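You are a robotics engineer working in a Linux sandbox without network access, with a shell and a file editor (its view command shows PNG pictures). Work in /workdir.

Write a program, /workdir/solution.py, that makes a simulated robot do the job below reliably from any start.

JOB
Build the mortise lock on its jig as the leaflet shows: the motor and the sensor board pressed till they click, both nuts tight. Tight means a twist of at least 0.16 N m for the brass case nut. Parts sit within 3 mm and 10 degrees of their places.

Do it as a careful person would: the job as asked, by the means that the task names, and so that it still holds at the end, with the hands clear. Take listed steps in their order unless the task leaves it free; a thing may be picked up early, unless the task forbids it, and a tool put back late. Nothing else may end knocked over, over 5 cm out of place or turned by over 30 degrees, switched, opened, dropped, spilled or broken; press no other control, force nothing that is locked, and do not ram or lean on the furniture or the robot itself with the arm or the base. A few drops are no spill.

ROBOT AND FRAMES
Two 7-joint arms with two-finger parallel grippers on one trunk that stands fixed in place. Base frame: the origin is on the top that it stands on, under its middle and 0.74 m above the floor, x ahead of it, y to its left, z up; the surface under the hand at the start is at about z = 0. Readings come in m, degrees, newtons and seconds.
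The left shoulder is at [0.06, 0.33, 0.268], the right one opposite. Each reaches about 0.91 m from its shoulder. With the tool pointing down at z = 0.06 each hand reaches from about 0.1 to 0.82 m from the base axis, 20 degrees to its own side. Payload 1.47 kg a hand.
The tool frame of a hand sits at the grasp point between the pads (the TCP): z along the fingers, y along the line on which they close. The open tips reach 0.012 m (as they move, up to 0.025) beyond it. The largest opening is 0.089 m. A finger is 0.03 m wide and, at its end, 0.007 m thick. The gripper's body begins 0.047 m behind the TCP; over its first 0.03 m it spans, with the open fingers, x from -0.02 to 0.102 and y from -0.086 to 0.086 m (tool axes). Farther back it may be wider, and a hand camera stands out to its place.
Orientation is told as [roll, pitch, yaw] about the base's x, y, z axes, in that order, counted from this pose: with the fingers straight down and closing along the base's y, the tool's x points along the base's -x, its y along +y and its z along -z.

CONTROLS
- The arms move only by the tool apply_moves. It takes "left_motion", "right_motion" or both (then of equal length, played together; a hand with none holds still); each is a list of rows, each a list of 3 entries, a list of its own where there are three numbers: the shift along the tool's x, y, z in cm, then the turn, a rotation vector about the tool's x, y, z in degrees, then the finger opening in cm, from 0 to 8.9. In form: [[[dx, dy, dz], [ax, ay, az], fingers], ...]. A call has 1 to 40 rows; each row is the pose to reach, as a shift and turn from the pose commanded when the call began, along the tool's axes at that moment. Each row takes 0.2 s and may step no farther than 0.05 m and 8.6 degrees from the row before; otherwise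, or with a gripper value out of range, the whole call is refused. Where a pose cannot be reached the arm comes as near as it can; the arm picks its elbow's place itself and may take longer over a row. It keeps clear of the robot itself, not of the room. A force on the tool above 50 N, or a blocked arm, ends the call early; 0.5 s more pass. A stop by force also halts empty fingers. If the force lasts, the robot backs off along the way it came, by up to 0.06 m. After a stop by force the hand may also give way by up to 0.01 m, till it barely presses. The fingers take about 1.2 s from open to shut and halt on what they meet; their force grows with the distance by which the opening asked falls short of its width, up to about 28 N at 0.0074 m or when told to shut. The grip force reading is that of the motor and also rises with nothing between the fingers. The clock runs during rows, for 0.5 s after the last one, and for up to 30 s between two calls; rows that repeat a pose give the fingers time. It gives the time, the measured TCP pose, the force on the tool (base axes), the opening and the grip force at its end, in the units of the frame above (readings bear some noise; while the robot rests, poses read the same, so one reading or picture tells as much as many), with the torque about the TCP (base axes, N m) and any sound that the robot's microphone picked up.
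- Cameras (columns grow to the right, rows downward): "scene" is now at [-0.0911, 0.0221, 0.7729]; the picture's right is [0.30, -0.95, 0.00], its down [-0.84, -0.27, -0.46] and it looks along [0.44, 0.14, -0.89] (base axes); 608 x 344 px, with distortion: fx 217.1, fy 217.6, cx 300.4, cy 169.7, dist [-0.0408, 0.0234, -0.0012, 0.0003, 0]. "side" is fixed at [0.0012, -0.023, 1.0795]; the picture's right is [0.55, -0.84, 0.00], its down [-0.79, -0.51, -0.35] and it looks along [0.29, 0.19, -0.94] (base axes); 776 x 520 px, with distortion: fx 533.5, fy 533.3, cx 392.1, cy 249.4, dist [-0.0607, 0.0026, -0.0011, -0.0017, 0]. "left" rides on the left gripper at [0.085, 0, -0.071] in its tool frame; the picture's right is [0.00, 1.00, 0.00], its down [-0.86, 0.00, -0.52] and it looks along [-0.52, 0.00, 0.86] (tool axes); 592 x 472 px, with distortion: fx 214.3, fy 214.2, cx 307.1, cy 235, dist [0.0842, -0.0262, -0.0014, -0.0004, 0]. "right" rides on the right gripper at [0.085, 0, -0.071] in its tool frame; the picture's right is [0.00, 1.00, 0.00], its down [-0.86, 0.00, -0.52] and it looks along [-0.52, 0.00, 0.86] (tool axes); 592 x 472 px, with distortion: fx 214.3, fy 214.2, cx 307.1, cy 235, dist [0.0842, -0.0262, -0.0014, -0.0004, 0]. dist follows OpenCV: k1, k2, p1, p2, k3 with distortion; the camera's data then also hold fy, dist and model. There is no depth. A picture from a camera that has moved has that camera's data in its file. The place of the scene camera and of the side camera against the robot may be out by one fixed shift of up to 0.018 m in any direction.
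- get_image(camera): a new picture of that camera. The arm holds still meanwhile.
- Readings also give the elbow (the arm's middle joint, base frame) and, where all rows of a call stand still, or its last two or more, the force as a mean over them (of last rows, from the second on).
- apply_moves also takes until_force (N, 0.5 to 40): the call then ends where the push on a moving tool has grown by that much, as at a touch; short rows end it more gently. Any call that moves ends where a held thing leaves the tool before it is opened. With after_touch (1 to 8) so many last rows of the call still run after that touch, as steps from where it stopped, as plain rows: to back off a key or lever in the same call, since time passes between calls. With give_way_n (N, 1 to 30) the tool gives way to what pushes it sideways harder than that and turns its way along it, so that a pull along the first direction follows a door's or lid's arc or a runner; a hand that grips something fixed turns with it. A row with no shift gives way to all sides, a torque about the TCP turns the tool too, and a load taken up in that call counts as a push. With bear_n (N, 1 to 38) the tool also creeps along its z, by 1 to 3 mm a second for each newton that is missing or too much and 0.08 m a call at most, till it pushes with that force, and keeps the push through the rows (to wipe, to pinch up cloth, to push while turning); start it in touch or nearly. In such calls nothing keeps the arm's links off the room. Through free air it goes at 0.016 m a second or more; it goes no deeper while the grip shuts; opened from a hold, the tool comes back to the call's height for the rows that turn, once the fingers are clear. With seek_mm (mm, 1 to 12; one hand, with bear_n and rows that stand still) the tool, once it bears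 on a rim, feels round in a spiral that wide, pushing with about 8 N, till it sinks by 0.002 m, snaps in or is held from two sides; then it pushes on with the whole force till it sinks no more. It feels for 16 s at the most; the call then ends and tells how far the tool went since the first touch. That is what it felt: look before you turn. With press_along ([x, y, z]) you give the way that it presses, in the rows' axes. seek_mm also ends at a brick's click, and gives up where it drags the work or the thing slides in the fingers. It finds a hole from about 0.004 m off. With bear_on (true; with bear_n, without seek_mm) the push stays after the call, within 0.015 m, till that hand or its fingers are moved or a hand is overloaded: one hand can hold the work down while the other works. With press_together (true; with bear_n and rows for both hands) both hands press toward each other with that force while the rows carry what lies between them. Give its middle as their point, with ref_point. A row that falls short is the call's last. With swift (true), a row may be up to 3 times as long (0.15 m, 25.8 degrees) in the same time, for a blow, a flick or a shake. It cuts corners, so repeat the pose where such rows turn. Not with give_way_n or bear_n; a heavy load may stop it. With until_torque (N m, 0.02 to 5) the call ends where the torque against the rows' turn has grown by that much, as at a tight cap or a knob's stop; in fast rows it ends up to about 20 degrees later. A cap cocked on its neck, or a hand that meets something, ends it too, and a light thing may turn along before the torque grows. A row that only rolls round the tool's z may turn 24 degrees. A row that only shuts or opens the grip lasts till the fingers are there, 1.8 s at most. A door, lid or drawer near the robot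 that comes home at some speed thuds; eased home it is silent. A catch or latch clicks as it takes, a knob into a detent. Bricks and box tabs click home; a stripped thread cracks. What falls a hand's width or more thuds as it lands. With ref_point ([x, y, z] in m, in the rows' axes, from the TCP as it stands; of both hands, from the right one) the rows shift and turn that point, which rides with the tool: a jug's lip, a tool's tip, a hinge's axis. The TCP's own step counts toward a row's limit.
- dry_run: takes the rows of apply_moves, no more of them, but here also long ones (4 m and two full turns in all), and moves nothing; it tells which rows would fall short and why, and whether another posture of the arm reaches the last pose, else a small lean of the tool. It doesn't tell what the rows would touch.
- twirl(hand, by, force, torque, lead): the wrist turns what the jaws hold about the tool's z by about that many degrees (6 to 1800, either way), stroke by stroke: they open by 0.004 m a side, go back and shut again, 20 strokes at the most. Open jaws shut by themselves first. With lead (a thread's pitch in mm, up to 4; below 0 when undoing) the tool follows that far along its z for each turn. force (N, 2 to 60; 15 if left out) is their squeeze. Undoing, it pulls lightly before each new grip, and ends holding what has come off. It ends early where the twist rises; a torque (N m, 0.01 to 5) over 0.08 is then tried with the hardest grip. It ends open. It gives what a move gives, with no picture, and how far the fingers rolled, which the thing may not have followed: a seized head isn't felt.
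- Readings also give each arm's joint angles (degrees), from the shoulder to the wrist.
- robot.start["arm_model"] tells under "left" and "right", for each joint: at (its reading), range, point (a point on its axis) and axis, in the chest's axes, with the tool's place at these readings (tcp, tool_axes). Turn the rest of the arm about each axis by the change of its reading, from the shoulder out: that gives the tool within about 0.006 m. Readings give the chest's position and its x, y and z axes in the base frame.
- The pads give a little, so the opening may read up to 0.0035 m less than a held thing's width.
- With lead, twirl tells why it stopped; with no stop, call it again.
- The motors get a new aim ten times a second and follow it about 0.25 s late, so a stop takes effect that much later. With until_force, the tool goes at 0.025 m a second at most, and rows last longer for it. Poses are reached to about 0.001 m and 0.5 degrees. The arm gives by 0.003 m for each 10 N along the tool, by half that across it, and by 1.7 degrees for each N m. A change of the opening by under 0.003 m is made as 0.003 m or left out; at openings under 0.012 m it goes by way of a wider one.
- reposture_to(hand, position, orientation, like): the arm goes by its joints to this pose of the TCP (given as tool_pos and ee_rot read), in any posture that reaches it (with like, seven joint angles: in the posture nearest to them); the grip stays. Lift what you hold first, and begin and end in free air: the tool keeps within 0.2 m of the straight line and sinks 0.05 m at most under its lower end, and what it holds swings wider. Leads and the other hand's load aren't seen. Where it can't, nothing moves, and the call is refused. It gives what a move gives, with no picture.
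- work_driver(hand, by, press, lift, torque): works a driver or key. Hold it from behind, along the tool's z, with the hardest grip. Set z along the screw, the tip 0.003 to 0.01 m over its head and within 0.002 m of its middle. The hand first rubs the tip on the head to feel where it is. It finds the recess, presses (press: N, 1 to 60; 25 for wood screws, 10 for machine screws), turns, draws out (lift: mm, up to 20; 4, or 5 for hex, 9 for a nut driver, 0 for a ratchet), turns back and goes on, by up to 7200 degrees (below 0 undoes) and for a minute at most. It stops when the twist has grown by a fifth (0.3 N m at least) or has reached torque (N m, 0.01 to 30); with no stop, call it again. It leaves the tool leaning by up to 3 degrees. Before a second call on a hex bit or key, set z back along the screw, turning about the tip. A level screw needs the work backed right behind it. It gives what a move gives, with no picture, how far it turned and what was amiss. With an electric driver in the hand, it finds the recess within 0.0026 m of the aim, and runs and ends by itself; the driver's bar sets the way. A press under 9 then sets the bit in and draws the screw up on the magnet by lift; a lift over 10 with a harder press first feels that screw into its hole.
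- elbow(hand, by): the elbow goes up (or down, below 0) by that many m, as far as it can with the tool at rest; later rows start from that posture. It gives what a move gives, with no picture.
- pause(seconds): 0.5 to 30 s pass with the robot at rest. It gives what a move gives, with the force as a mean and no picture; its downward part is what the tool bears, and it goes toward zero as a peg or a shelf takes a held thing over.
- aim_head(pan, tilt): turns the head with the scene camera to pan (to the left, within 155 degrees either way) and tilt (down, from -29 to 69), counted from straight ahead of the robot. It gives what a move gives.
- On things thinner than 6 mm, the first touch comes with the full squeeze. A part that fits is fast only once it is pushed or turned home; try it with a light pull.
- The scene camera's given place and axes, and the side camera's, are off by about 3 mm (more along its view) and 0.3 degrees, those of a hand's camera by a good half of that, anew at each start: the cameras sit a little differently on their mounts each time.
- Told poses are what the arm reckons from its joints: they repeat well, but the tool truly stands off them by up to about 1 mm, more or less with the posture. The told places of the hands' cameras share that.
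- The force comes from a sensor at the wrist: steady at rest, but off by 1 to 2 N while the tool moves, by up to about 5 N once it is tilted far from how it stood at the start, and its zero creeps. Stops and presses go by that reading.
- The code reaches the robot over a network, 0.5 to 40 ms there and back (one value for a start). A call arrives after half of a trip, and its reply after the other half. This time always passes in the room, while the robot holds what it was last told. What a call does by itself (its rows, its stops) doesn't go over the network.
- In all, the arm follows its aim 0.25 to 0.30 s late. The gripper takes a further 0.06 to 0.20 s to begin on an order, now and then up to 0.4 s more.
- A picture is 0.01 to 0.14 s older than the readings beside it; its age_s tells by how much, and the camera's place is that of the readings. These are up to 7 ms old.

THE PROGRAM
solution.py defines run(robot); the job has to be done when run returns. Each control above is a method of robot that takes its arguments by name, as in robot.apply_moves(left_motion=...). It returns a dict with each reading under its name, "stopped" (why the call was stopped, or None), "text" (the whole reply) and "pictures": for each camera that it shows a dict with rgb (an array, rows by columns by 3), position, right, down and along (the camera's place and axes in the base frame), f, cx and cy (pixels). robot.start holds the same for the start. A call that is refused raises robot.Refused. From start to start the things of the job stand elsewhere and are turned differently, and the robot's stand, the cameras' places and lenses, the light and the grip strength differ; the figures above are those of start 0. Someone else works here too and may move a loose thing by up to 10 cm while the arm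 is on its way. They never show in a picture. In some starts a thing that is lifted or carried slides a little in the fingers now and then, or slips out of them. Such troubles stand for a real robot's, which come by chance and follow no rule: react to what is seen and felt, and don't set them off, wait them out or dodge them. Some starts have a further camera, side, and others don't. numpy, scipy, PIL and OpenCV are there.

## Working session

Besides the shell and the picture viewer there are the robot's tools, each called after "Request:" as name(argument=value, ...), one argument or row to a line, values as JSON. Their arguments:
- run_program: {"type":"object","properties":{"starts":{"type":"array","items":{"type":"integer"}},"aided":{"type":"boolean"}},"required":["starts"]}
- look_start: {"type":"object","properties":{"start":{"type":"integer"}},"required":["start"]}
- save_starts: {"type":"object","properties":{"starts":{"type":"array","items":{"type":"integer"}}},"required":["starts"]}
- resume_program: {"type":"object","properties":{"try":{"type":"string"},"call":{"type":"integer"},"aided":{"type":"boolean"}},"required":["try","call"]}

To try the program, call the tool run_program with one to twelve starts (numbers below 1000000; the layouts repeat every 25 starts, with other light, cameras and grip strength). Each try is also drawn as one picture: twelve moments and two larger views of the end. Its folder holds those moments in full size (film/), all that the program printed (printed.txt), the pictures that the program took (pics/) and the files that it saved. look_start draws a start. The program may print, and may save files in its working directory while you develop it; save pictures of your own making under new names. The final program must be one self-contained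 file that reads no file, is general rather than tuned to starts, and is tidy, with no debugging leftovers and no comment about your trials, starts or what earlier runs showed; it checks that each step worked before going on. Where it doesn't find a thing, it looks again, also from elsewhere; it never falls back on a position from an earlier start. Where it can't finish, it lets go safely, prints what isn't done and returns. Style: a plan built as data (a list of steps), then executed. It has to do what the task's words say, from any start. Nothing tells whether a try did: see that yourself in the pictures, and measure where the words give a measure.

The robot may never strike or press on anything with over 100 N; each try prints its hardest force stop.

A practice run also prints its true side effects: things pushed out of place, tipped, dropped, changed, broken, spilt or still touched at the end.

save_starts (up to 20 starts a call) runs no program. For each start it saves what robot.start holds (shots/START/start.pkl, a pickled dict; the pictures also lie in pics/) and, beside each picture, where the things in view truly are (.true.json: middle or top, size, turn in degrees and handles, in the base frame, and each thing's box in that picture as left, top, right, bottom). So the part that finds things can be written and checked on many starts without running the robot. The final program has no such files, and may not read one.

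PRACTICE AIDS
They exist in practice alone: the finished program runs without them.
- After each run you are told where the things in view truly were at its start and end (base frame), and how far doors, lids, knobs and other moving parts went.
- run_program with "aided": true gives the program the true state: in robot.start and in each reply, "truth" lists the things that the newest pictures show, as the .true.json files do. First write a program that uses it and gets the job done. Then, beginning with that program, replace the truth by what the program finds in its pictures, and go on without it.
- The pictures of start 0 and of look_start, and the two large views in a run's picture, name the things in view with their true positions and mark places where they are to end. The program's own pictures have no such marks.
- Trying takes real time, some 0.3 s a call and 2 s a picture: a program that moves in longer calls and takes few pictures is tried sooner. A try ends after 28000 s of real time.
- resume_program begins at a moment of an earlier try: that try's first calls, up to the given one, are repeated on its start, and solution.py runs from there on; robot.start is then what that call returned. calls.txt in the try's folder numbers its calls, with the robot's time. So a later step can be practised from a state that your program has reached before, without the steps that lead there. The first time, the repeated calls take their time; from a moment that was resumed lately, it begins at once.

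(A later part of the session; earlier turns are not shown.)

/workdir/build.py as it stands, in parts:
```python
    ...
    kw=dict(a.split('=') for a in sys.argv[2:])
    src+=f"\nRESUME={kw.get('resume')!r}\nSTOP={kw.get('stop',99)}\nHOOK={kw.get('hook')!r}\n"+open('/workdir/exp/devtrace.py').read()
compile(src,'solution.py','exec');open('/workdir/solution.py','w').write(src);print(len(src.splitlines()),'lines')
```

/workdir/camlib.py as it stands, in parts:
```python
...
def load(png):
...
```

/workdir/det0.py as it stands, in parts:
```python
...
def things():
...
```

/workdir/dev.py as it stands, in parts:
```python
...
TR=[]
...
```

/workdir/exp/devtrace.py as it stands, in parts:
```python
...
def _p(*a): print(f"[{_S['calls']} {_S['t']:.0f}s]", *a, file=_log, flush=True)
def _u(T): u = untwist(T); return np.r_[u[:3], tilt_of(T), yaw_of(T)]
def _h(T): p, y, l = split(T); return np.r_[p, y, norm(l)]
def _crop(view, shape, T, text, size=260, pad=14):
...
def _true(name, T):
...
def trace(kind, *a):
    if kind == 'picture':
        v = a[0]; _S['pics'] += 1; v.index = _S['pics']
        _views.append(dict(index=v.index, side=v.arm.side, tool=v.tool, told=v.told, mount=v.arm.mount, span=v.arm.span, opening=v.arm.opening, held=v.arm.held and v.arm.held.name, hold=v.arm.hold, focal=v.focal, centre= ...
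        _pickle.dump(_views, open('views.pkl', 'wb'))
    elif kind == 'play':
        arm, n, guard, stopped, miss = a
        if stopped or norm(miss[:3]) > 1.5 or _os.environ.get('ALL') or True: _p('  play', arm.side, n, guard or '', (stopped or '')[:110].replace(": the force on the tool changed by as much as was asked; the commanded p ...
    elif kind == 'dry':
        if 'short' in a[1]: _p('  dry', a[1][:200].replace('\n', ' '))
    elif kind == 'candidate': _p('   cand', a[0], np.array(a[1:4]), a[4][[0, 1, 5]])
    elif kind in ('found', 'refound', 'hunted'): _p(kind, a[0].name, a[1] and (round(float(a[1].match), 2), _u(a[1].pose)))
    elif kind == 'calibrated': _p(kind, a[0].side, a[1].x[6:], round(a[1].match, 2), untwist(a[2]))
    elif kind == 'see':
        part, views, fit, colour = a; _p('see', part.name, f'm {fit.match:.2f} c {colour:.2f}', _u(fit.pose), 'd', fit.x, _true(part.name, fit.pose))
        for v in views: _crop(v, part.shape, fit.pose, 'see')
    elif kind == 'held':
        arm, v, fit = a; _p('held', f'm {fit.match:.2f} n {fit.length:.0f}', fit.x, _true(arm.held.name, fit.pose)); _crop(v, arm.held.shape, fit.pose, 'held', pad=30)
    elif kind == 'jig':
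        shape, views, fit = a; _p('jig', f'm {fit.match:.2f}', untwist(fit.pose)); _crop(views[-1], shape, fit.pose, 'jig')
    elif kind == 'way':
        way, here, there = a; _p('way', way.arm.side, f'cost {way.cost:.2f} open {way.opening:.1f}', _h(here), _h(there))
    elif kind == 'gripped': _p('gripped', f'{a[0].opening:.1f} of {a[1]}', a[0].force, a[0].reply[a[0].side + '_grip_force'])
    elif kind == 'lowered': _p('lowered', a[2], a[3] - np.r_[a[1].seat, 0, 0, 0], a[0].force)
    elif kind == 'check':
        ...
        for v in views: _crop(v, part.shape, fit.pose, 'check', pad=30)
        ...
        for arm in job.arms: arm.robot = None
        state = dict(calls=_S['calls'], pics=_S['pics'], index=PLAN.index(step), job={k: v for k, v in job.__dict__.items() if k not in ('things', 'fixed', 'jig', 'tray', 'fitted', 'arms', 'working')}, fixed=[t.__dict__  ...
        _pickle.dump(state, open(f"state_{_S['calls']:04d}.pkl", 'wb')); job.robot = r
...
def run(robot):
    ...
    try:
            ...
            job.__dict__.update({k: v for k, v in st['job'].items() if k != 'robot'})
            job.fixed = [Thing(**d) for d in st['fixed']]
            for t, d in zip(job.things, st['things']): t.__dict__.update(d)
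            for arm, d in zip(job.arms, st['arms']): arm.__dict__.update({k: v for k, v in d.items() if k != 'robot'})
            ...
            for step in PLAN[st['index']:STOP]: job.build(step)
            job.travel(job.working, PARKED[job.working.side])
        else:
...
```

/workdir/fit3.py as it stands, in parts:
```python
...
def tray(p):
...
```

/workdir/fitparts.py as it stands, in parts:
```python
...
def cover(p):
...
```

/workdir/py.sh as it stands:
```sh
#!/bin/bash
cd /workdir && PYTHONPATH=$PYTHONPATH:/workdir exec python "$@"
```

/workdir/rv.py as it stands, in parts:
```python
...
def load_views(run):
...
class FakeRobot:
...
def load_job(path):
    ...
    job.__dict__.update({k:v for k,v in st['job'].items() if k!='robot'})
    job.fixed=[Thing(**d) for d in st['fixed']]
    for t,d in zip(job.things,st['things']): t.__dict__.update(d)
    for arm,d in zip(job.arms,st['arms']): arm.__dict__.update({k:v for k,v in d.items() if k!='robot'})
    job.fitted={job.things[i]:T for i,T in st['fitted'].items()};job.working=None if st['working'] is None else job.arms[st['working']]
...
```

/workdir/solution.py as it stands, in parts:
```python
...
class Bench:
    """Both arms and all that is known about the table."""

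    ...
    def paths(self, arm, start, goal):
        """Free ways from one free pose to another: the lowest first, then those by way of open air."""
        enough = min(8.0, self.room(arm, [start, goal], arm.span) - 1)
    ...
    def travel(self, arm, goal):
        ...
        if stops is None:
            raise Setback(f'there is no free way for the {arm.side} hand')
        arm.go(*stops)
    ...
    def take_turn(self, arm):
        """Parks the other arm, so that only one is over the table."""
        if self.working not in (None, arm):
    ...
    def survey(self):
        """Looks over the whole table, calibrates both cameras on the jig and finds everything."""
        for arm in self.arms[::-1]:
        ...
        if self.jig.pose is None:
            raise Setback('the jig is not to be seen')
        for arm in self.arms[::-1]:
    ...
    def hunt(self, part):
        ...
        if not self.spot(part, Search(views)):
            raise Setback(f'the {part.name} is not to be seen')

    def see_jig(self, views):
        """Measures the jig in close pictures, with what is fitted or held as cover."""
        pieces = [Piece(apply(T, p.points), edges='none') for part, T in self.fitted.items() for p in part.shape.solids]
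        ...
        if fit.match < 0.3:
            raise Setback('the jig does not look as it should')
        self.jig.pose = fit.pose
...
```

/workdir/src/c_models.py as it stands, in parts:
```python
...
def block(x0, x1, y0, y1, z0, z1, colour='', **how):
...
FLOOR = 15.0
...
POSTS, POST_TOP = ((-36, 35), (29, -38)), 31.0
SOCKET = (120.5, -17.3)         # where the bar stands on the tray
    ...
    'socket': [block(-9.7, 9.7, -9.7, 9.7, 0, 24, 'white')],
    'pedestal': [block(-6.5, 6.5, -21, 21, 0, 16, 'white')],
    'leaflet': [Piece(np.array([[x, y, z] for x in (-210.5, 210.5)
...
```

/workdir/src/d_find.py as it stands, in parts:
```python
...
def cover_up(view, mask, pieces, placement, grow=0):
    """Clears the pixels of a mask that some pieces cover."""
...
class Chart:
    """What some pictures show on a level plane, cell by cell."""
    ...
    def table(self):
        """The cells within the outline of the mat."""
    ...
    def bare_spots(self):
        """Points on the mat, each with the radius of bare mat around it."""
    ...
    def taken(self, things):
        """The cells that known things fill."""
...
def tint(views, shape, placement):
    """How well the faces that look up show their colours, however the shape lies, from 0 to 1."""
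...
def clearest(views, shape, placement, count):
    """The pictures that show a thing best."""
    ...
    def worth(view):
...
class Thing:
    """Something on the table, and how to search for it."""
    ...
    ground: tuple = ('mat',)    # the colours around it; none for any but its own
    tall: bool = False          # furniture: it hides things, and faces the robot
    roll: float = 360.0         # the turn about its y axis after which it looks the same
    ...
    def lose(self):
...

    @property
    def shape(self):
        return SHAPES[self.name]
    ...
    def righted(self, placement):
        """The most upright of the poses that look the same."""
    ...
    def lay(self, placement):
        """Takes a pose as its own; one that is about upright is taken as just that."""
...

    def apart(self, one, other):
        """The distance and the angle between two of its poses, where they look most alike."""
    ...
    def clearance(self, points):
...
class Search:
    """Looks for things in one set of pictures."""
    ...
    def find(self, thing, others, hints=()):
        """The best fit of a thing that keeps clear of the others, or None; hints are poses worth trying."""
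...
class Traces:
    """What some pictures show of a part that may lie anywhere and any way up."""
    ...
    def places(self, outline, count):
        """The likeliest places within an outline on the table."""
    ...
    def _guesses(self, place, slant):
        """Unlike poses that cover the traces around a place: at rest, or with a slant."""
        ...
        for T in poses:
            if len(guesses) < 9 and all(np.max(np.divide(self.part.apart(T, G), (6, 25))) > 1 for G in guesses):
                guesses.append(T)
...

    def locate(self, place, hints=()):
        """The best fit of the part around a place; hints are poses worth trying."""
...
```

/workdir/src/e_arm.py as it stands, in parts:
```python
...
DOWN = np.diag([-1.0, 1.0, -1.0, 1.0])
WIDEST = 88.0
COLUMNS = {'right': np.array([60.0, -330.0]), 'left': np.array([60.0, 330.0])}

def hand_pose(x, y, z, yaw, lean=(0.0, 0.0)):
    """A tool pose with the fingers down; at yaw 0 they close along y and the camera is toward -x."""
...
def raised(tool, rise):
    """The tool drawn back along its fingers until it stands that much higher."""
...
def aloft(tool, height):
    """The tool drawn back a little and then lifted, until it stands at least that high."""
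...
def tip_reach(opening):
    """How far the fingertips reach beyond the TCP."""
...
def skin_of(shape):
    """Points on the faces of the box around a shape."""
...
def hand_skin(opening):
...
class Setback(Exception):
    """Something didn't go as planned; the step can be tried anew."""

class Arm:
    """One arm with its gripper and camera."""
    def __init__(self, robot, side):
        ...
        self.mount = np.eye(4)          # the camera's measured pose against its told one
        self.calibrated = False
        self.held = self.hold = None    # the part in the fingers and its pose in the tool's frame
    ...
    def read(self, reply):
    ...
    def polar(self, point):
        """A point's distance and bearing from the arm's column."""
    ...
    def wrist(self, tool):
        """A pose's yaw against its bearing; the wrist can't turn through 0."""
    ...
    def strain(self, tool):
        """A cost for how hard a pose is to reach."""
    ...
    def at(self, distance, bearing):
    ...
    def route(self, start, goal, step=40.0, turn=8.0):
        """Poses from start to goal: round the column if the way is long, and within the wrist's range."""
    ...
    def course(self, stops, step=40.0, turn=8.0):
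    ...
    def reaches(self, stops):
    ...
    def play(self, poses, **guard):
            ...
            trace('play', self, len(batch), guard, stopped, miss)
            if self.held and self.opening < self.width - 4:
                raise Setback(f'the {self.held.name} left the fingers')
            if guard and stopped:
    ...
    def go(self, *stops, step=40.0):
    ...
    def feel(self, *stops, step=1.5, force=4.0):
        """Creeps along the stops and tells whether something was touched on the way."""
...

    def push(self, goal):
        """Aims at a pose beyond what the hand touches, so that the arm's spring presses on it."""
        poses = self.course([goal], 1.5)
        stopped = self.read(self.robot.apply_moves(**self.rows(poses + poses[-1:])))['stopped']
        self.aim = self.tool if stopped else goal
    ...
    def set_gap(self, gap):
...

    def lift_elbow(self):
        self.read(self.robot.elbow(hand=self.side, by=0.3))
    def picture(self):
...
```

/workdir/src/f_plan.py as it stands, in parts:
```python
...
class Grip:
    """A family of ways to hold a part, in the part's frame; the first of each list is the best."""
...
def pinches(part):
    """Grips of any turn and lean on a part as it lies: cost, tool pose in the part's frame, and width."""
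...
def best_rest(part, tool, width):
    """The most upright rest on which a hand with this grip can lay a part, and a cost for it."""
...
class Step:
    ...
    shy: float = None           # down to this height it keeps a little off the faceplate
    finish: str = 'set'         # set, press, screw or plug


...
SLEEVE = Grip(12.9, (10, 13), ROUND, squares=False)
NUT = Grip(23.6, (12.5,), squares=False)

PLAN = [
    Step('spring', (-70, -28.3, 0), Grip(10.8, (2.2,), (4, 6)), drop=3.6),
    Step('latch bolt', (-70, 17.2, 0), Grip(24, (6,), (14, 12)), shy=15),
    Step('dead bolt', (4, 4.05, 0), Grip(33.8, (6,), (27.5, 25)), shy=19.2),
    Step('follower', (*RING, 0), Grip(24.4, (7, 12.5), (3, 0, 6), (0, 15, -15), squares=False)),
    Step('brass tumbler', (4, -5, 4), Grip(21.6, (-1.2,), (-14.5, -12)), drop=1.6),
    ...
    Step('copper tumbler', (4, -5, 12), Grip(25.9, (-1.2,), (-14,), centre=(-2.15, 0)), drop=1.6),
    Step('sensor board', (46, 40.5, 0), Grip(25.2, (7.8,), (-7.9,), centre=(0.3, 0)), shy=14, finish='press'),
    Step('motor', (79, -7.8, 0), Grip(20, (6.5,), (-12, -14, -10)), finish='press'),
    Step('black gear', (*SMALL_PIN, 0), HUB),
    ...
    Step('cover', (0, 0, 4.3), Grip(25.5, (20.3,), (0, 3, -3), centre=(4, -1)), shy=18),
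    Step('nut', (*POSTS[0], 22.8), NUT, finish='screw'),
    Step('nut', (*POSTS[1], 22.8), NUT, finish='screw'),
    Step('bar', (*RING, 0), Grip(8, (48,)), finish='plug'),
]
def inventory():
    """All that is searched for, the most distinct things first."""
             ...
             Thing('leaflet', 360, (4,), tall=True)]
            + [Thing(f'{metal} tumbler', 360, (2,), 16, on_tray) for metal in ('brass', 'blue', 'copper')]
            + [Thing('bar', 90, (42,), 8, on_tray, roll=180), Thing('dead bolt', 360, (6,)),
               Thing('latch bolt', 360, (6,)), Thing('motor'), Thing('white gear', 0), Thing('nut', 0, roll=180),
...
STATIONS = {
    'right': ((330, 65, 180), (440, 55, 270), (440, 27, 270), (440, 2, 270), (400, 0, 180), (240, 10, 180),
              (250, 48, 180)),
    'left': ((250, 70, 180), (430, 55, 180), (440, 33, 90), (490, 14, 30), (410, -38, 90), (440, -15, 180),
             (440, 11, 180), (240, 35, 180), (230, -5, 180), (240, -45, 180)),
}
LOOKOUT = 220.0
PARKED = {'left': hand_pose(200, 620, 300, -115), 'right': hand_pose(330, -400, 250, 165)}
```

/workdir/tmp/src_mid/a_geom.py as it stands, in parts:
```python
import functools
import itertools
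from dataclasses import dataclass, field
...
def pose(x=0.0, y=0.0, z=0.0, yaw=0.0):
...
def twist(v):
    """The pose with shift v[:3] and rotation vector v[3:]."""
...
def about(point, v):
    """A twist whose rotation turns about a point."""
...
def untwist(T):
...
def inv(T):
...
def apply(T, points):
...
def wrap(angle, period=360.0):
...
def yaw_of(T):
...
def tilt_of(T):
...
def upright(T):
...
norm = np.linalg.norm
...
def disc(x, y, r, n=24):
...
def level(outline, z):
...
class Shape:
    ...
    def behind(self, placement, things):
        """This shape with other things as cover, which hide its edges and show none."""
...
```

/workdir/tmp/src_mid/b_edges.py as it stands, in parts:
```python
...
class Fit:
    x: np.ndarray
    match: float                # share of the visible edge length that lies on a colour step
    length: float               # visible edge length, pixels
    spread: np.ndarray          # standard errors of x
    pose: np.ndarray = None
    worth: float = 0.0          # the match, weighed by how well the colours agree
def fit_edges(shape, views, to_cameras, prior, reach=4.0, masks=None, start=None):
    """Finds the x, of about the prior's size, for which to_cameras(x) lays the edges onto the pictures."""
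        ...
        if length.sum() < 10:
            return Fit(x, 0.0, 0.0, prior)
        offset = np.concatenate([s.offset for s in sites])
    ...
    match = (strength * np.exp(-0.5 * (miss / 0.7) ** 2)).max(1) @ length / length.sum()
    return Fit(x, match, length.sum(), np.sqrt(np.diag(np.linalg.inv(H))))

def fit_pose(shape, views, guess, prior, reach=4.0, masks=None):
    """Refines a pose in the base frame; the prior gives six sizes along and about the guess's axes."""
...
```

```bash
cd /workdir && python - <<'E'
def sub(path, a, b, count=1):
    s=open(path).read()
    assert a in s, (path, a)
    open(path,'w').write(s.replace(a,b,count))
sub('src/c_models.py',"block(-6.5, 6.5, -21, 21, 0, 16, 'white')","block(-7, 7, -21, 21, 0, 16, 'white')")
sub('src/a_geom.py',"import functools\n","import contextlib\nimport functools\n")
sub('src/e_arm.py','''class Arm:''','''class NoWay(Setback):
    """A hand can't get to a pose, and hasn't set out for it."""


class Arm:''')
sub('src/e_arm.py','''            if self.held and self.opening < self.width - 4:
                raise Setback(f'the {self.held.name} left the fingers')''','''            if self.held and not max(self.width - 4, SHUT) < self.opening < self.width + 4:
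                raise Setback(f'the {self.held.name} slipped in the fingers')''')
sub('src/e_arm.py',"WIDEST = 88.0\n","SHUT, WIDEST = 2.5, 88.0\n")
sub('src/e_arm.py','''    def push(self, goal):
        """Aims at a pose beyond what the hand touches, so that the arm's spring presses on it."""
        poses = self.course([goal], 1.5)
''','''    def push(self, depth):
        """Aims deeper into what the hand touches, so that the arm's spring presses on it, and eases any side load."""
        goal = pose(*self.force[:2] / 8, -depth) @ self.aim
        poses = self.course([goal], 1.5)
''')

s=open('src/d_find.py').read()
i=s.index('    def locate(self, place, hints=()):')
s=s[:i]+'''    def settle(self, guess):
        """The fit of the part's edges near a guess, with its worth."""
        shape = self.part.shape
        views = clearest(self.views, shape, guess, 3)
        if not views:
            return Fit()
        fit = fit_pose(shape, views, guess, [3, 3, 3, 10, 10, 10], 6)
        fit = fit_pose(shape, views, fit.pose, [2, 2, 2, 6, 6, 6], 4)
        score, colour = self.score(fit.pose[None])[0], tint(views, shape, fit.pose)
        fit.worth = fit.match * np.sqrt(colour * np.clip(0.4 + 0.4 * score, 0, None))
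        trace('guess', self.part, fit, score, colour)
        return fit

    def locate(self, outline, hints=()):
        """The best fit of the part within an outline; hints are poses worth trying."""
        guesses = [T for place in self.places(outline, 3) for slant in (0, 1) for T in self._guesses(place, slant)]
        return max(map(self.settle, [*hints, *guesses]), key=lambda fit: fit.worth, default=Fit())
'''
open('src/d_find.py','w').write(s)
sub('src/b_edges.py','''    x: np.ndarray
    match: float                # share of the visible edge length that lies on a colour step
    length: float               # visible edge length, pixels
    spread: np.ndarray          # standard errors of x
''','''    x: np.ndarray = None
    match: float = 0.0          # share of the visible edge length that lies on a colour step
    length: float = 0.0         # visible edge length, pixels
''')
sub('src/b_edges.py',"return Fit(x, 0.0, 0.0, prior)","return Fit(x)")
sub('src/b_edges.py',"return Fit(x, match, length.sum(), np.sqrt(np.diag(np.linalg.inv(H))))","return Fit(x, match, length.sum())")
E
cat > src/g_bench.py <<'E'


# ---------------------------------------------------------------- what is where, and how to get there

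class Bench:
    """Both arms and all that is known about the table."""

    def __init__(self, robot):
        self.robot = robot
        self.arms = [Arm(robot, side) for side in ('right', 'left')]
        self.fixed = [Thing('column', pose=pose(*arm.base), tall=True) for arm in self.arms]
        self.fixed.append(Thing('pole', pose=pose(), tall=True))
        self.things = inventory()
        self.jig, self.tray = self.things[:2]
        self.fitted = {}                # the parts in the lock, with their poses in the jig's frame
        self.bare = None                # points of bare mat, each with the free radius around it
        self.working = None             # the arm that is over the table

    def known(self, *apart):
        return [t for t in self.fixed + self.things if t.pose is not None and t not in apart]

    def room(self, tools, opening, apart=None, arm=None):
        """The least gap between the things and a hand, with the arm's load, over some tool poses."""
        hand = hand_skin(opening)
        if arm and arm.held:
            hand, apart = np.r_[hand, level(apply(arm.hold, skin_of(arm.held.shape)), 0)], arm.held
        points = np.concatenate([apply(T, hand[:, :3]) for T in tools])
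        margins = np.tile(hand[:, 3], len(tools))
        low = points[:, 2] < 130
        gaps = [(points[:, 2] - margins).min() + 2]
        for thing in self.known(apart):
            near = slice(None) if thing.tall else low
            gaps.append((thing.clearance(points[near]) - margins[near]).min(initial=99) - 3 * thing.tall)
        return min(gaps)

    def lifted(self, arm, tool, rise=0.0, gap=6.0, openings=()):
        """The tool drawn back by at least the rise, until it is in free air, also at other openings."""
        for more in np.arange(0, 300, 8):
            if all(self.room([raised(tool, rise + more)], o, arm=arm) > gap for o in (arm.span, *openings)):
                break
        return raised(tool, rise + more)

    def draw_back(self, arm, rise, opening):
        """Takes an empty hand into free air and sets its fingers there."""
        tool = self.lifted(arm, arm.aim, rise, openings=((arm.span + opening) / 2, opening))
        if tool[2, 3] > arm.aim[2, 3] + 1:
            arm.go(tool, step=15)
        arm.set_gap(opening)

    def paths(self, arm, start, goal):
        """Free ways from one free pose to another: the lowest first, then those by way of open air."""
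        enough = min(8.0, self.room([start, goal], arm.span, arm=arm) - 1)
        bearing = (arm.polar(start[:3, 3])[1] + arm.polar(goal[:3, 3])[1]) / 2
        for detour, height in itertools.product((False, True), (0, 90, 110, 140, 180, 230, 300)):
            via = [hand_pose(*arm.at(330, bearing), max(height, 180), bearing + 180)] * detour
            first, last = ([aloft(T, height)] * int(height > T[2, 3] + 1) for T in (start, goal))
            stops = first + via + last + [goal]
            poses = [T for a, b in zip([start] + stops, stops) for T in arm.route(a, b, 16, 10)]
            if self.room(poses, arm.span, arm=arm) > enough:
                yield stops

    def travel(self, arm, goal):
        self.take_turn(arm)
        before = arm.wrist(arm.aim)
        stops = next((stops for stops in self.paths(arm, arm.aim, goal) if arm.reaches(stops)), None)
        if stops is None:
            raise NoWay(f'there is no free way for the {arm.side} hand')
        arm.go(*stops)
        if abs(arm.wrist(goal) - before) > 40:
            arm.lift_elbow()

    def take_turn(self, arm):
        """Parks the other arm, so that only one is over the table."""
        if self.working not in (None, arm):
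            self.travel(self.working, PARKED[self.working.side])
        self.working = arm

    def look(self, arm, tool=None):
        """A picture from a pose, or from where the hand is."""
        if tool is not None:
            self.travel(arm, tool)
        view = arm.picture()
        for thing in self.known():
            if thing.tall:
                cover_up(view, view.free, thing.shape.solids, thing.pose, 2)
        return view

    def glance(self, arm, tools):
        """Pictures from, or from over, those of some poses that the arm can get to."""
        views = []
        for tool in tools:
            with contextlib.suppress(NoWay):
                views.append(self.look(arm, self.lifted(arm, tool)))
        return views

    def look_round(self, arm, point):
        """Close pictures of a point from three sides."""
        distance, bearing = arm.polar(point)
        yaws = (270, 180, 90) if arm.wrist(arm.aim) > 180 else (90, 180, 270)
        spot = arm.at(np.clip(distance, 230, 680), bearing)
        return self.glance(arm, [hand_pose(*spot, 102, bearing + yaw) for yaw in yaws])

    def sweep(self):
        """Pictures of the whole table."""
        return [view for arm in sorted(self.arms, key=lambda arm: arm is not self.working)
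                for view in self.glance(arm, [hand_pose(*arm.at(distance, bearing), LOOKOUT, bearing + yaw)
                                              for distance, bearing, yaw in STATIONS[arm.side]])]

    def spot(self, thing, search):
        """Takes an upright thing's pose from a search; tells whether it was found."""
        hints = [] if thing.pose is None else [thing.pose]
        if thing.name == 'bar' and self.tray.pose is not None:
            hints += [self.tray.pose @ pose(yaw=turn) @ pose(*SOCKET) for turn in (0, 180)]
        fit = search.find(thing, self.known(thing), hints)
        trace('found', thing, fit)
        if fit:
            thing.pose = fit.pose
        return bool(fit)

    def survey(self):
        """Looks over the whole table, calibrates both cameras on the jig and finds everything."""
        if self.working is None:
            for arm in self.arms[::-1]:
                arm.go(pose(z=20) @ arm.aim)
            self.arms[1].go(PARKED['left'])
        views = self.sweep()
        search = Search(views)
        for thing in self.things:
            if thing.large:
                self.spot(thing, search)
        if self.jig.pose is None:
            raise Setback('the jig is not to be seen')
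        for arm in sorted(self.arms, key=lambda arm: arm is not self.working):
            self.calibrate(arm)
        for view in views:
            view.pose = view.told @ view.arm.mount
        search = Search(views)
        for thing in self.things:
            if thing is not self.jig:
                self.spot(thing, search)
        self.fixed += [Thing(thing.stand, pose=pose(z=-thing.foot) @ thing.pose) for thing in self.known() if thing.stand]
        self.bare = Chart(views, 0).bare_spots()

    def calibrate(self, arm):
        """Finds how the camera sits on the hand from pictures of the jig."""
        views = self.look_round(arm, self.jig.pose[:3, 3])
        if len(views) < 2:
            raise Setback(f'the {arm.side} hand does not get over the jig')
        cameras, fit = [inv(v.told) @ self.jig.pose for v in views], Fit()
        for reach in (10, 6, 3):
            fit = fit_edges(self.jig.shape, views, lambda x: [twist(x[6:]) @ C @ twist(x[:6]) for C in cameras],
                            [3, 3, 0.01, 0.05, 0.05, 1, 2, 2, 2, 0.25, 0.25, 0.25], reach, start=fit.x)
        trace('calibrated', arm, fit, self.jig.pose @ twist(fit.x[:6]))
        if fit.match < 0.35:
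            raise Setback('the jig does not look as it should')
        arm.mount, arm.calibrated = inv(twist(fit.x[6:])), True
        self.jig.pose = self.jig.pose @ twist(fit.x[:6])

    def see(self, part, views):
        """Measures a loose part in close pictures; tells whether it lies about as it was thought to."""
        before, stands, guesses, prior = part.pose, part.stands, [part.pose], [2, 2, 2, 5, 5, 5]
        if stands:
            guesses, prior = [], [2, 2, 0.7, 0.2, 0.2, 4 if part.period else 0]
            if self.spot(part, Search(views)):
                turn = yaw_of(inv(before) @ part.pose)
                turn -= wrap(turn, part.period) if part.period else 0
                guesses = [part.pose @ pose(yaw=flip - turn) for flip in (0, 180)[:1 + ('tumbler' in part.name)]]
        fit = max((fit_pose(part.shape, views, T, prior, 5) for T in guesses), key=lambda f: f.match, default=Fit())
        trace('see', part, views, fit)
        if fit.match < 0.3 or tint(views, part.shape, fit.pose) < 0.3:
            part.pose = before
            part.lose()
            return False
        part.pose = upright(fit.pose) if stands else fit.pose
        return part.near(before, 4, 13)

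    def examine(self, part, place, hints):
        """The best fit of a part in close pictures of a place; a trace far from their middle is followed."""
        for _ in range(2):
            arm = min(self.arms, key=lambda arm: arm.polar(place)[0] + 150 * (arm is not self.working))
            fit = Traces(self.look_round(arm, place), part, self.known(part)).locate(self.bare[:, :2], hints)
            trace('examined', part, place, fit)
            if fit.worth < 0.15 or norm((apply(fit.pose, part.shape.middle) - place)[:2]) < 70:
                break
            place = apply(fit.pose, part.shape.middle)
        return fit

    def haunts(self, part):
        """The places where a lost part may be: its last one, then the likeliest of the whole table."""
        if part.last is not None:
            yield part.last
        yield from Traces(self.sweep(), part, self.known(part)).places(self.bare[:, :2], 5)

    def hunt(self, part, hints):
        """Searches for a lost part, which may lie any way up."""
        best = Fit()
        for place in self.haunts(part):
            best = max(best, self.examine(part, place, hints), key=lambda fit: fit.worth)
            if best.worth > 0.33:
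                break
        if best.worth < 0.2:
            raise Setback(f'the {part.name} is not to be seen')
        part.lay(best.pose)

    def see_jig(self, views):
        """Measures the jig in close pictures, with what is fitted or held as cover."""
        masks = [view.free.copy() for view in views]
        for view, mask in zip(views, masks):
            if view.arm.held:
                cover_up(view, mask, view.arm.held.shape.solids, view.tool @ view.arm.hold, 3)
        shape = self.jig.shape.behind(np.eye(4), [(part.shape, T) for part, T in self.fitted.items()])
        fit = fit_pose(shape, views, pose(*self.jig.pose[:2, 3], FLOOR, yaw_of(self.jig.pose)),
                       [2, 2, 1, 0.15, 0.15, 0.5], 6, masks)
        trace('jig', shape, views, fit)
        if fit.match < 0.3:
            raise Setback('the jig does not look as it should')
        self.jig.pose = fit.pose
        for part, T in self.fitted.items():
            part.pose = fit.pose @ T
E
cat > src/h_job.py <<'E'


# ---------------------------------------------------------------- carrying out the steps

@dataclass
class Way:
    """How a part is to be taken."""
    cost: float
    arm: Arm
    tool: np.ndarray            # the tool in the part's frame as it lies
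    width: float
    opening: float
    squares: bool = False
    turn: float = 0.0           # the part's turn from how it lies to how it is seated, where it is symmetric


def tightness(gap):
    return np.inf if gap < 0.2 else 2.0 / min(gap, 5.0) - 0.4


class Job(Bench):
    """The steps of the plan, each tried anew until its part is found in its seat."""

    def __init__(self, robot):
        super().__init__(robot)
        self.misses = []                # tool poses at which a grip has failed

    def seat(self, step, turn=0.0):
        return self.jig.pose @ pose(*step.seat, turn)

    def straddle(self, part, tool, width):
        """The cost of bringing the open fingers down around a part, and the opening for it."""
        tools = [tool @ pose(z=-back) for back in ((2,) if tool[2, 2] < -0.99 else (2, 25, 60))]
        failed = sum(norm(untwist(inv(tool) @ miss) * [1, 1, 1, 0.5, 0.5, 0.5]) < 5 for miss in self.misses)
        return min((tightness(self.room(tools, width + spare, part) - 0.5) + cost + 2 * failed, width + spare)
                   for spare, cost in ((10, 0), (5, 0.6)))

    def ways(self, step, part):
        """The ways in which the hand fits both around the part and into the lock, the best first."""
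        grip, ways = step.grip, []
        for rank, tool in grip.tools() if tilt_of(part.pose) < 50 else ():
            rank += 0.3 * (apply(inv(tool), part.shape.centre)[0] < -3)
            takes, sets = [], []
            for turn in np.arange(0, 360, part.period or 15):
                there, here = pose(z=step.drop) @ self.seat(step, turn) @ tool, part.pose @ pose(yaw=turn) @ tool
                sets.append((there, tightness(self.room([there], grip.width + 4, part)), turn))
                takes.append((here, *self.straddle(part, here, grip.width), turn))
            for arm in self.arms:
                best = [sorted((cost + arm.strain(T), *rest) for T, cost, *rest in options)[:2] for options in (takes, sets)]
                for (cost, opening, turn), (more, seat_turn) in itertools.product(*best):
                    ways.append(Way(rank + cost + more, arm, pose(yaw=turn) @ tool, grip.width, opening,
                                    grip.squares, seat_turn - turn))
        return sorted((way for way in ways if way.cost < np.inf), key=lambda way: way.cost)

    def rough_ways(self, part):
        """Ways to take a part that only serve to move it or to set it upright, the best first."""
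        grips = [(cost + best_rest(part, tool, width)[0], tool, width) for cost, tool, width in pinches(part)]
        options = [(cost + arm.strain(part.pose @ tool), arm, tool, width)
                   for cost, tool, width in grips for arm in self.arms]
        ways = []
        for cost, arm, tool, width in sorted((o for o in options if o[0] < np.inf), key=lambda o: o[0]):
            more, opening = self.straddle(part, part.pose @ tool, width)
            if more < np.inf:
                ways.append(Way(cost + more, arm, tool, width, opening))
            if len(ways) == 60:
                break
        return sorted(ways, key=lambda way: way.cost)

    def choose(self, part, ways, step=None):
        """The first of the ways that the arm can follow, or None."""
        for way in ways[:30]:
            self.take_turn(way.arm)
            here = part.pose @ way.tool
            stops = [aloft(here, 110), raised(here, 30), here, pose(z=30) @ here]
            if step:
                there = self.seat(step, way.turn) @ way.tool
                stops += [raised(there, 60), there]
            if way.arm.reaches(stops):
                trace('way', way, here, stops[-1])
                return way
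        return None

    def two_looks(self, arm, tool, rise):
        """Pictures from just before a pose and from straight over it, where the hand ends."""
        near = self.lifted(arm, tool, rise)
        options = (self.lifted(arm, near @ pose(x, y)) for x, y in ((-65, 0), (-20, 50), (-20, -50)))
        far = next((T for T in options if arm.strain(T) < np.inf and arm.reaches([near, T, near])), raised(near, 50))
        return [self.look(arm, far), self.look(arm, near)]

    def take(self, part, way):
        """Looks at a part closely, grips it and lifts it; tells whether it lay as the way was planned for."""
        arm = way.arm
        self.draw_back(arm, 0, way.opening)
        self.misses.append(part.pose @ way.tool)
        if not self.see(part, self.two_looks(arm, part.pose @ way.tool, 30)):
            self.misses.pop()
            return False
        goal = part.pose @ way.tool
        over = raised(goal, arm.aim[2, 3] - goal[2, 3])
        if (arm.feel(over, raised(goal, 6), step=4) or arm.feel(goal)) and arm.tool[2, 3] > goal[2, 3] + 2.8:
            raise Setback(f'the fingers met something over the {part.name}')
        arm.set_gap(0)
        trace('gripped', arm, way.width)
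        if not max(way.width - 4, SHUT) < arm.opening < way.width + 2:
            raise Setback(f'the {part.name} is not rightly between the fingers')
        # The pads centre the part, and square it if it has flat sides.
        slip = untwist(inv(goal) @ arm.tool)
        hold = inv(way.tool @ pose(slip[0], 0, slip[2], 0 if way.squares else slip[5]))
        arm.held, arm.hold, arm.width = part, hold, max(way.width, arm.opening)
        arm.hold = self.see_held(arm, arm.picture(), [0.3, 0.3, 0.1, 0.1, 0.1, 1.5 if part.period else 0]).pose
        rest = arm.aim
        if arm.feel(pose(z=8) @ rest, step=4, force=12):
            self.let_go(arm)
            raise Setback(f'the {part.name} is stuck')
        self.misses.pop()
        arm.go(self.lifted(arm, pose(z=30) @ rest, gap=10), step=15)
        return True

    @staticmethod
    def see_held(arm, view, prior, reach=4.0, start=None):
        """Fits the held part's pose in the tool's frame; the prior is given in the tool's axes."""
        middle, camera = apply(arm.hold, arm.held.shape.middle) * [0, 0, 1], inv(view.pose) @ view.tool
        fit = fit_edges(arm.held.shape, [view], lambda x: [camera @ about(middle, x) @ arm.hold],
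                        np.maximum(prior, 1e-3), reach, start=start)
        fit.pose = about(middle, fit.x) @ arm.hold
        trace('held', arm, view, fit, start)
        return fit

    def watch_hold(self, arm, view):
        """Measures the held part anew; one that has slid far has to be laid down and taken again."""
        spin = bool(arm.held.period)
        fit = self.see_held(arm, view, [0.3, 0.1, 0.3, 0.1, 1.0, 0.2 * spin])
        starts = [[x, 0, z, 0, pitch, 0] for x, z in ((0, 0), (0, 4), (-4, 0), (4, 0)) for pitch in (0, -12, 12)]
        slid = max((self.see_held(arm, view, [3, 0.3, 4, 0.3, 10, 0.5 * spin], 6, x) for x in starts),
                   key=lambda f: f.match)
        trace('slid', arm, fit, slid)
        if slid.match > 1.25 * fit.match + 0.03:
            arm.hold = slid.pose
            raise Setback(f'the {arm.held.name} has slid in the fingers')
        arm.hold = fit.pose

    def let_go(self, arm):
        arm.held.pose, arm.held = arm.tool @ arm.hold, None
        arm.set_gap(arm.width + 4.5)
        arm.go(raised(arm.aim, 6), step=3)
        self.draw_back(arm, 26, arm.gap)

    def spots(self, arm):
        """Places of bare mat with room around them, the nearest to the held part first."""
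        part, here = arm.held, (arm.aim @ arm.hold)[:2, 3]
        radius = norm(part.shape.points - part.shape.centre, axis=1).max()
        distances = cdist(self.bare[:, :2], [arm.base, *COLUMNS.values()])
        spots = self.bare[(self.bare[:, 2] > radius + 14) & (distances[:, 0] < 560) & (distances.min(1) > 240), :2]
        spots = spots[spots[:, 0] > arm.base[0] + 50]
        rings = np.concatenate([disc(0, 0, r) for r in np.linspace(0, 1, 5)])
        for thing in self.known(part):
            points = (spots[:, None] + rings * (radius + (80 if thing.tall else 16))).reshape(-1, 2)
            spots = spots[thing.clearance(level(points, 1.0)).reshape(-1, len(rings)).min(1) > 4]
        return sorted(spots, key=lambda xy: norm(xy - here))

    def lay_outs(self, arm, step):
        """Poses of the held part on free spots, as upright as may be and easily taken again, each with the tool's."""
        part = arm.held
        _, rest, drop = best_rest(part, inv(arm.hold), arm.width)
        for xy in self.spots(arm)[:60:4]:
            options = []
            for turn in range(0, 360, 30):
                part.pose = pose(*xy, 0, turn) @ rest
                tool = pose(z=drop) @ part.pose @ inv(arm.hold)
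                cost = abs(arm.wrist(tool) - arm.wrist(arm.aim)) / 90 + arm.strain(tool)
                cost += self.straddle(part, tool, arm.width)[0]
                if cost < np.inf and step and part.period:
                    cost += min((way.cost for way in self.ways(step, part)), default=20)
                options.append((cost, part.pose, tool))
            for cost, lying, tool in sorted(options, key=lambda option: option[0]):
                if cost < np.inf and arm.reaches([pose(z=30) @ tool, tool, raised(tool, 30)]):
                    yield lying, tool
                    break

    def set_down(self, arm, step=None):
        """Lays the held part on the mat; an early touch counts as the mat once it has come at two spots."""
        part, touches = arm.held, []
        for lying, tool in self.lay_outs(arm, step):
            with contextlib.suppress(NoWay):
                self.travel(arm, self.lifted(arm, pose(z=30) @ tool))
                arm.feel(pose(z=25) @ tool, pose(z=6) @ tool, step=4) or arm.feel(pose(z=-1.5) @ tool)
                early = arm.tool[2, 3] - tool[2, 3]
                trace('laid', arm, early)
                if early < 3 or any(abs(early - touch) < 1.5 for touch in touches):
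                    self.let_go(arm)
                    part.lay(lying)
                    return
                touches.append(early)
                arm.go(pose(z=30) @ tool)
        raise Setback(f'there is no place for the {part.name}')

    def height(self, arm):
        """How high the held part is over the floor of the case."""
        return (inv(self.jig.pose) @ arm.tool @ arm.hold)[2, 3]

    def lower(self, step, way):
        """Carries the held part over its seat and feels it down, a little aside each time that it catches."""
        arm, low, (x, y, _) = way.arm, step.seat[2] + step.drop, step.seat

        def tool_for(dx, dy, height):
            return upright(self.jig.pose @ pose(x + dx, y + dy, height, way.turn)) @ inv(arm.hold)

        views = self.two_looks(arm, tool_for(0, 0, low), POST_TOP + 6 - low)
        self.see_jig(views)
        self.watch_hold(arm, views[-1])
        top = self.height(arm)
        for dx, dy in ((0, 0), (0, -0.4), (0.8, 0), (-0.8, 0), (0, -1.0), (0, 0.8)):
            stops = [tool_for(dx, dy, top)]
            if step.shy:
                stops = [tool_for(dx, dy - 1.3, top), tool_for(dx, dy - 1.3, step.shy + 1), tool_for(dx, dy, step.shy)]
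            for force in (5, 10):
                touched = arm.feel(*stops, tool_for(dx, dy, low - (0 if step.drop else 2)), force=force)
                trace('lowered', arm, step, touched, untwist(inv(self.jig.pose) @ arm.tool @ arm.hold))
                if self.height(arm) < low + step.proud:
                    return
                stops = []
            top = max(self.height(arm) + 4, (step.shy or 0) + 4)
            arm.go(raised(arm.aim, top - self.height(arm)))
        raise Setback(f'the {arm.held.name} does not go into its seat')

    def place(self, arm, step, part):
        """Lets the part go in its seat; tells whether it is seen there."""
        self.let_go(arm)
        return self.check(arm, step, part)

    def press(self, arm, step, part):
        """Presses on the part with the shut fingers, harder and harder, until it clicks."""
        self.let_go(arm)
        over = arm.aim
        arm.set_gap(0)
        top = raised(over, self.seat(step)[2, 3] + part.shape.high[2] + tip_reach(0) - over[2, 3])
        for _ in range(3):
            if 'snap' not in arm.heard:
                arm.feel(raised(top, 8), step=4) or arm.feel(raised(top, -3))
                trace('note', 'press touch', arm.tool[2, 3] - top[2, 3], arm.force)
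                while 'snap' not in arm.heard and arm.force[2] < 46 and arm.aim[2, 3] > top[2, 3] - 22:
                    arm.push(np.clip((48 - arm.force[2]) / 3.3, 0.5, 3))
                    if arm.reply['stopped']:
                        break
                trace('note', 'pressed', arm.tool[2, 3] - top[2, 3], arm.force, arm.heard)
                arm.go(raised(top, 6), over, step=4)
        if 'snap' not in arm.heard:
            raise Setback(f'the {part.name} does not click')
        return True

    def screw(self, arm, step, part):
        """Runs the nut down its post until it is tight; tells whether it is seen down on the cover."""
        start, turns, rolled = arm.aim, self.height(arm) - step.seat[2], 0.0
        part.pose, arm.held = self.seat(step), None
        while rolled < 360 * (turns + 5):
            stopped = arm.twirl(1800, force=15, torque=NUT_TORQUE, lead=1.0)
            rolled += max(arm.reply['fingers rolled'], 100)
            trace('note', 'twirled', self.height(arm), rolled, stopped, arm.heard)
            if stopped:
                break
            arm.go(pose(z=arm.tool[2, 3] - start[2, 3]) @ start)
        arm.go(raised(arm.aim, 6), step=3)
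        if not (stopped and 'torque asked' in stopped):
            raise Setback(f'the {part.name} does not get tight')
        self.tight = True
        return self.check(arm, step, part)

    def check(self, arm, step, part):
        """Tells from two pictures whether a part sits in its seat."""
        self.draw_back(arm, 0, max(arm.gap, 50))
        views = self.glance(arm, [arm.aim, arm.aim @ pose(x=-65)])
        seat = self.seat(step)
        others = [(thing.shape, thing.pose) for thing in (self.jig, *self.fitted)]
        fit = fit_pose(part.shape.behind(seat, others), views, seat, [1, 1, 1, 2, 2, 3 if part.period else 0], 5)
        trace('check', step, part, views, fit, untwist(inv(self.jig.pose) @ fit.pose))
        part.pose = fit.pose
        if fit.match > 0.3 and self.seated(step, part):
            return True
        part.lose()
        return False

    def seated(self, step, part):
        return part.near(self.seat(step), 2.7, 8)

    def attempt(self, step, part):
        """Brings a part a stage nearer to its seat; tells whether it sits there."""
        if part.pose is None:
            self.hunt(part, [self.seat(step)])
            if self.seated(step, part) and (step.finish == 'place' or self.tight):
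                return True
        way = self.choose(part, self.ways(step, part), step)
        if way is None:
            way = self.choose(part, self.rough_ways(part))
            if way is None:
                raise Setback(f'there is no way to take the {part.name}')
            if self.take(part, way):
                self.set_down(way.arm, step)
            return False
        if not self.take(part, way):
            return False
        way.arm.heard = ''
        self.lower(step, way)
        return getattr(self, step.finish)(way.arm, step, part)

    def recover(self, step=None):
        """Draws the working hand back into free air, and lays down what it still holds."""
        arm = self.working
        if arm.held and arm.opening < SHUT:
            arm.held.pose, arm.held = arm.tool @ arm.hold, None
        if arm.held:
            arm.width = arm.opening
        elif arm.gap == 0:
            arm.set_gap(arm.opening + 5)
        arm.go(self.lifted(arm, arm.aim, 30), step=8)
        if arm.held:
            self.set_down(arm, step)
            return True
        return False

    def build(self, step):
        """Fits the step's part; after a setback the part is looked for anew, unless it was in the hand."""
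        part = next(t for t in self.things if t.name == step.part and t not in self.fitted)
        self.misses, self.tight, trouble = [], False, None
        for attempt in range(12):
            trace('step', self, step, attempt)
            try:
                if trouble and not self.recover(step):
                    part.lose()
                trouble = None
                if self.attempt(step, part):
                    self.fitted[part], part.pose = pose(*step.seat), self.seat(step)
                    return
            except (Setback, self.robot.Refused) as setback:
                trace('note', 'SETBACK', setback)
                trouble = setback
        raise Setback(trouble or f'the {part.name} does not stay in its seat')

    def withdraw(self):
        """Empties the working hand and parks it."""
        for _ in range(3):
            with contextlib.suppress(Setback, self.robot.Refused):
                self.recover()
                self.travel(self.working, PARKED[self.working.side])
                return


def run(robot):
    job, steps = Job(robot), list(PLAN)
    try:
        job.survey()
        while steps:
            job.build(steps[0])
            steps.pop(0)
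    except (Setback, robot.Refused) as setback:
        print(f'Stopped because {setback}. Not fitted: {", ".join(step.part for step in steps)}.')
    if job.working:
        job.withdraw()
E
python - <<'E'
def sub(path, a, b, count=1):
    s=open(path).read()
    assert a in s, (path, a)
    open(path,'w').write(s.replace(a,b,count))
sub('src/e_arm.py','''    def lift_elbow(self):''','''    def twirl(self, by, **how):
        """Turns what is between the fingers, which end open; tells why that stopped, if it did."""
        stopped = self.read(self.robot.twirl(hand=self.side, by=by, **how))['stopped']
        self.aim, self.gap = self.tool, self.opening
        return stopped

    def lift_elbow(self):''')
sub('src/f_plan.py',"""    finish: str = 'set'         # set, press, screw or plug
""","""    finish: str = 'place'       # place, press or screw
    proud: float = 1.5          # how far over its seat it may come to rest before that
""")
sub('src/f_plan.py',"shy=14, finish='press')","shy=14, finish='press', proud=3)")
sub('src/f_plan.py',"(-12, -14, -10)), finish='press')","(-12, -14, -10)), finish='press', proud=3)")
sub('src/f_plan.py',"NUT, finish='screw')","NUT, finish='screw', proud=8.5)",2)
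sub('src/f_plan.py',"Grip(8, (48,)), finish='plug')","Grip(8, (48,)))")
sub('src/f_plan.py',"NUT = Grip(23.6, (12.5,), squares=False)\n","NUT = Grip(23.6, (12.5,), squares=False)\nNUT_TORQUE = 0.24               # N m; half as much again as the job asks for\n")
sub('src/f_plan.py',"360, (2,), 16, on_tray) for","360, (2,), 16, on_tray, 'pedestal') for")
sub('src/f_plan.py',"8, on_tray, roll=180)","8, on_tray, 'socket', roll=180)")
sub('src/d_find.py',"""    tall: bool = False """,""" stand: str = ''""".replace(' stand',"    stand")+"""             # what it stands on or in at first
    tall: bool = False """)
sub('src/d_find.py','''    @property
    def stands(self):''','''    def near(self, placement, distance, angle):
        return self.apart(self.pose, placement, distance, angle) < 1

    @property
    def stands(self):''')
s=open('src/d_find.py').read()
i=s.index('    def apart(self, one, other):'); j=s.index('    @property\n    def stands')
s=s[:i]+'''    def alike(self, one, other, distance, angle):
        """Tells whether two of its poses look the same, to within a distance and an angle."""
        turns = np.einsum('ij,nij->n', one[:3, :3], (other @ self.twins)[:, :3, :3])
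        return (norm(apply(one, self.shape.middle) - apply(other, self.shape.middle)) < distance
                and turns.max() > 1 + 2 * np.cos(np.radians(angle)))

'''+s[j:]
s=s.replace("all(np.max(np.divide(self.part.apart(T, G), (6, 25))) > 1 for G in guesses)","not any(self.part.alike(T, G, 6, 25) for G in guesses)")
open('src/d_find.py','w').write(s)
sub('src/g_bench.py',"part.near(before, 4, 13)","part.alike(before, part.pose, 4, 13)")
sub('src/h_job.py',"part.near(self.seat(step), 2.7, 8)","part.alike(part.pose, self.seat(step), 2.7, 8)")

# devtrace
sub('exp/devtrace.py',"""        part, views, fit, colour = a; _p('see', part.name, f'm {fit.match:.2f} c {colour:.2f}', _u(fit.pose), 'd', fit.x, _true(part.name, fit.pose))
""","""        part, views, fit = a
        if fit.pose is None: return _p('see', part.name, 'NOTHING')
        _p('see', part.name, f'm {fit.match:.2f} c {tint(views, part.shape, fit.pose):.2f}', _u(fit.pose), 'd', fit.x, _true(part.name, fit.pose))
""")
sub('exp/devtrace.py',"""        arm, v, fit = a; _p('held', f'm {fit.match:.2f} n {fit.length:.0f}', fit.x, _true(arm.held.name, fit.pose)); _crop(v, arm.held.shape, fit.pose, 'held', pad=30)
""","""        arm, v, fit, start = a
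        if start is None: _p('held', f'm {fit.match:.2f} n {fit.length:.0f}', fit.x, _true(arm.held.name, v.tool @ fit.pose)); _crop(v, arm.held.shape, v.tool @ fit.pose, 'held', pad=30)
    elif kind == 'slid': _p('slid?', f'{a[1].match:.2f} -> {a[2].match:.2f}', a[2].x)
    elif kind == 'guess': _S.setdefault('guesses', []).append(a)
    elif kind == 'examined':
        part, place, fit = a; g = sorted(_S.pop('guesses', []), key=lambda o: -o[1].worth)
        _p('examined', part.name, place, f'worth {fit.worth:.2f}', *(() if fit.pose is None else (f'm {fit.match:.2f} s {g[0][2]:.2f} c {g[0][3]:.2f}', _u(part.righted(fit.pose)), _true(part.name, part.righted(fit.pose)), 'next', [round(float(o[1].worth), 2) for o in g if not part.alike(o[1].pose, fit.pose, 4, 15)][:2])))
        for v in _S['last'][-3:] if fit.pose is not None else (): _crop(v, part.shape, fit.pose, 'hunt', pad=30)
    elif kind == 'laid': _p('laid', f'early {a[1]:.1f}', _u(a[0].held.righted(a[0].tool @ a[0].hold)), 'hand', _h(a[0].tool))
""")
sub('exp/devtrace.py',"v.index = _S['pics']\n","v.index = _S['pics']; _S['last'] = _S.get('last', [])[-2:] + [v]\n")
sub('exp/devtrace.py',"arms=[{k: v for k, v in arm.__dict__.items() if k != 'held'} for arm in job.arms]","arms=[{k: v for k, v in arm.__dict__.items() if k != 'held'} for arm in job.arms], held=[arm.held and job.things.index(arm.held) for arm in job.arms]")
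sub('exp/devtrace.py',"for t, d in zip(job.things, st['things']): t.__dict__.update(d)","for t, d in zip(job.things, st['things']): t.__dict__.update({k: d[k] for k in ('pose', 'foot', 'last')})")
sub('exp/devtrace.py',"job.fixed = [Thing(**d) for d in st['fixed']]","job.fixed = [Thing(d['name'], pose=d['pose'], tall=d['tall']) for d in st['fixed']]")
sub('exp/devtrace.py',"job.travel(job.working, PARKED[job.working.side])","job.withdraw()")
sub('rv.py',"job.fixed=[Thing(**d) for d in st['fixed']]","job.fixed=[Thing(d['name'],pose=d['pose'],tall=d['tall']) for d in st['fixed']]")
sub('rv.py',"t.__dict__.update(d)\n    for arm","t.__dict__.update({k:d[k] for k in ('pose','foot','last')})\n    for arm")
E
python build.py dev; grep -n "stand" src/d_find.py; python -m pyflakes solution.py 2>/dev/null | head
```

```text
1894 lines
181:    stand: str = ''             # what it stands on or in at first
229:    def stands(self):
```

```bash
cd /workdir && cat > tmp/val1.py <<'E'
from rv import *
import sys,time
for run in sys.argv[1:]:
    V=load_views(run);ref,_=load_job(sorted(glob.glob(f'runs/{run}/state_*'))[0])
    job=Job(FakeRobot());vs=V[1:18];mount={a.side:a.mount for a in ref.arms}
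    t0=time.time();S=Search(vs)
    for t in job.things:
        if t.large: job.spot(t,S)
    j0=untwist(inv(ref.jig.pose)@job.jig.pose)[[0,1,5]];job.jig.pose=ref.jig.pose
    for v in vs: v.pose=v.told@mount[v.arm.side]
    S=Search(vs);out=[]
    for t in job.things:
        if t is job.jig: continue
        TR.clear();job.spot(t,S)
        rs=[r for r in ref.things if r.name==t.name and r.pose is not None]
        sc=sorted([(o[2]*o[3]**2*o[4],norm(o[5][:2]-(t.pose[:2,3] if t.pose is not None else 0))<15) for o in TR if o[0]=='candidate'],reverse=True)
        rival=max([s for s,same in sc if not same],default=0)
        ok=t.pose is not None and any(t.alike(t.pose,r.pose,3+5*t.large,10) for r in rs)
        if not ok or sc[0][0]<0.09 or rival>0.5*sc[0][0] and t.name not in('nut','sleeve'): out.append(f"{t.name}{'' if ok else ' WRONG' if rs else ' (no ref)'} {sc[0][0] if sc else 0:.3f}/{rival:.3f}")
    print(run,j0,f'{time.time()-t0:.0f}s',out)
E
(./py.sh tmp/val1.py 018_start3 018_start4 018_start6 018_start7 018_start8 & ./py.sh tmp/val1.py 016_start0 016_start2 016_start5 017_start10 007_start1; wait) 2>&1 | tail -20
```

```text
016_start0 [-1.53  0.01  0.13] 12s []
016_start2 [-1.51  0.1  -0.  ] 12s []
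016_start5 [-0.51 -0.48  0.11] 14s []
Traceback (most recent call last):
  File "/workdir/tmp/val1.py", line 4, in <module>
    V=load_views(run);ref,_=load_job(sorted(glob.glob(f'runs/{run}/state_*'))[0])
  File "/workdir/rv.py", line 5, in load_views
    d=glob.glob(f'/workdir/runs/{run}*')[0];meta=pickle.load(open(d+'/views.pkl','rb'))
                                                             ~~~~^^^^^^^^^^^^^^^^^^^^^
FileNotFoundError: [Errno 2] No such file or directory: '/workdir/runs/017_start10/views.pkl'
018_start3 [0.24 1.91 0.2 ] 13s ['nut WRONG 0.129/0.123']
018_start4 [-0.53  0.65  0.23] 13s []
018_start6 [-0.38 -0.7  -0.86] 14s []
018_start7 [-0.42 -0.31 -0.28] 14s []
018_start8 [-1.25 -0.45 -0.02] 14s []
```

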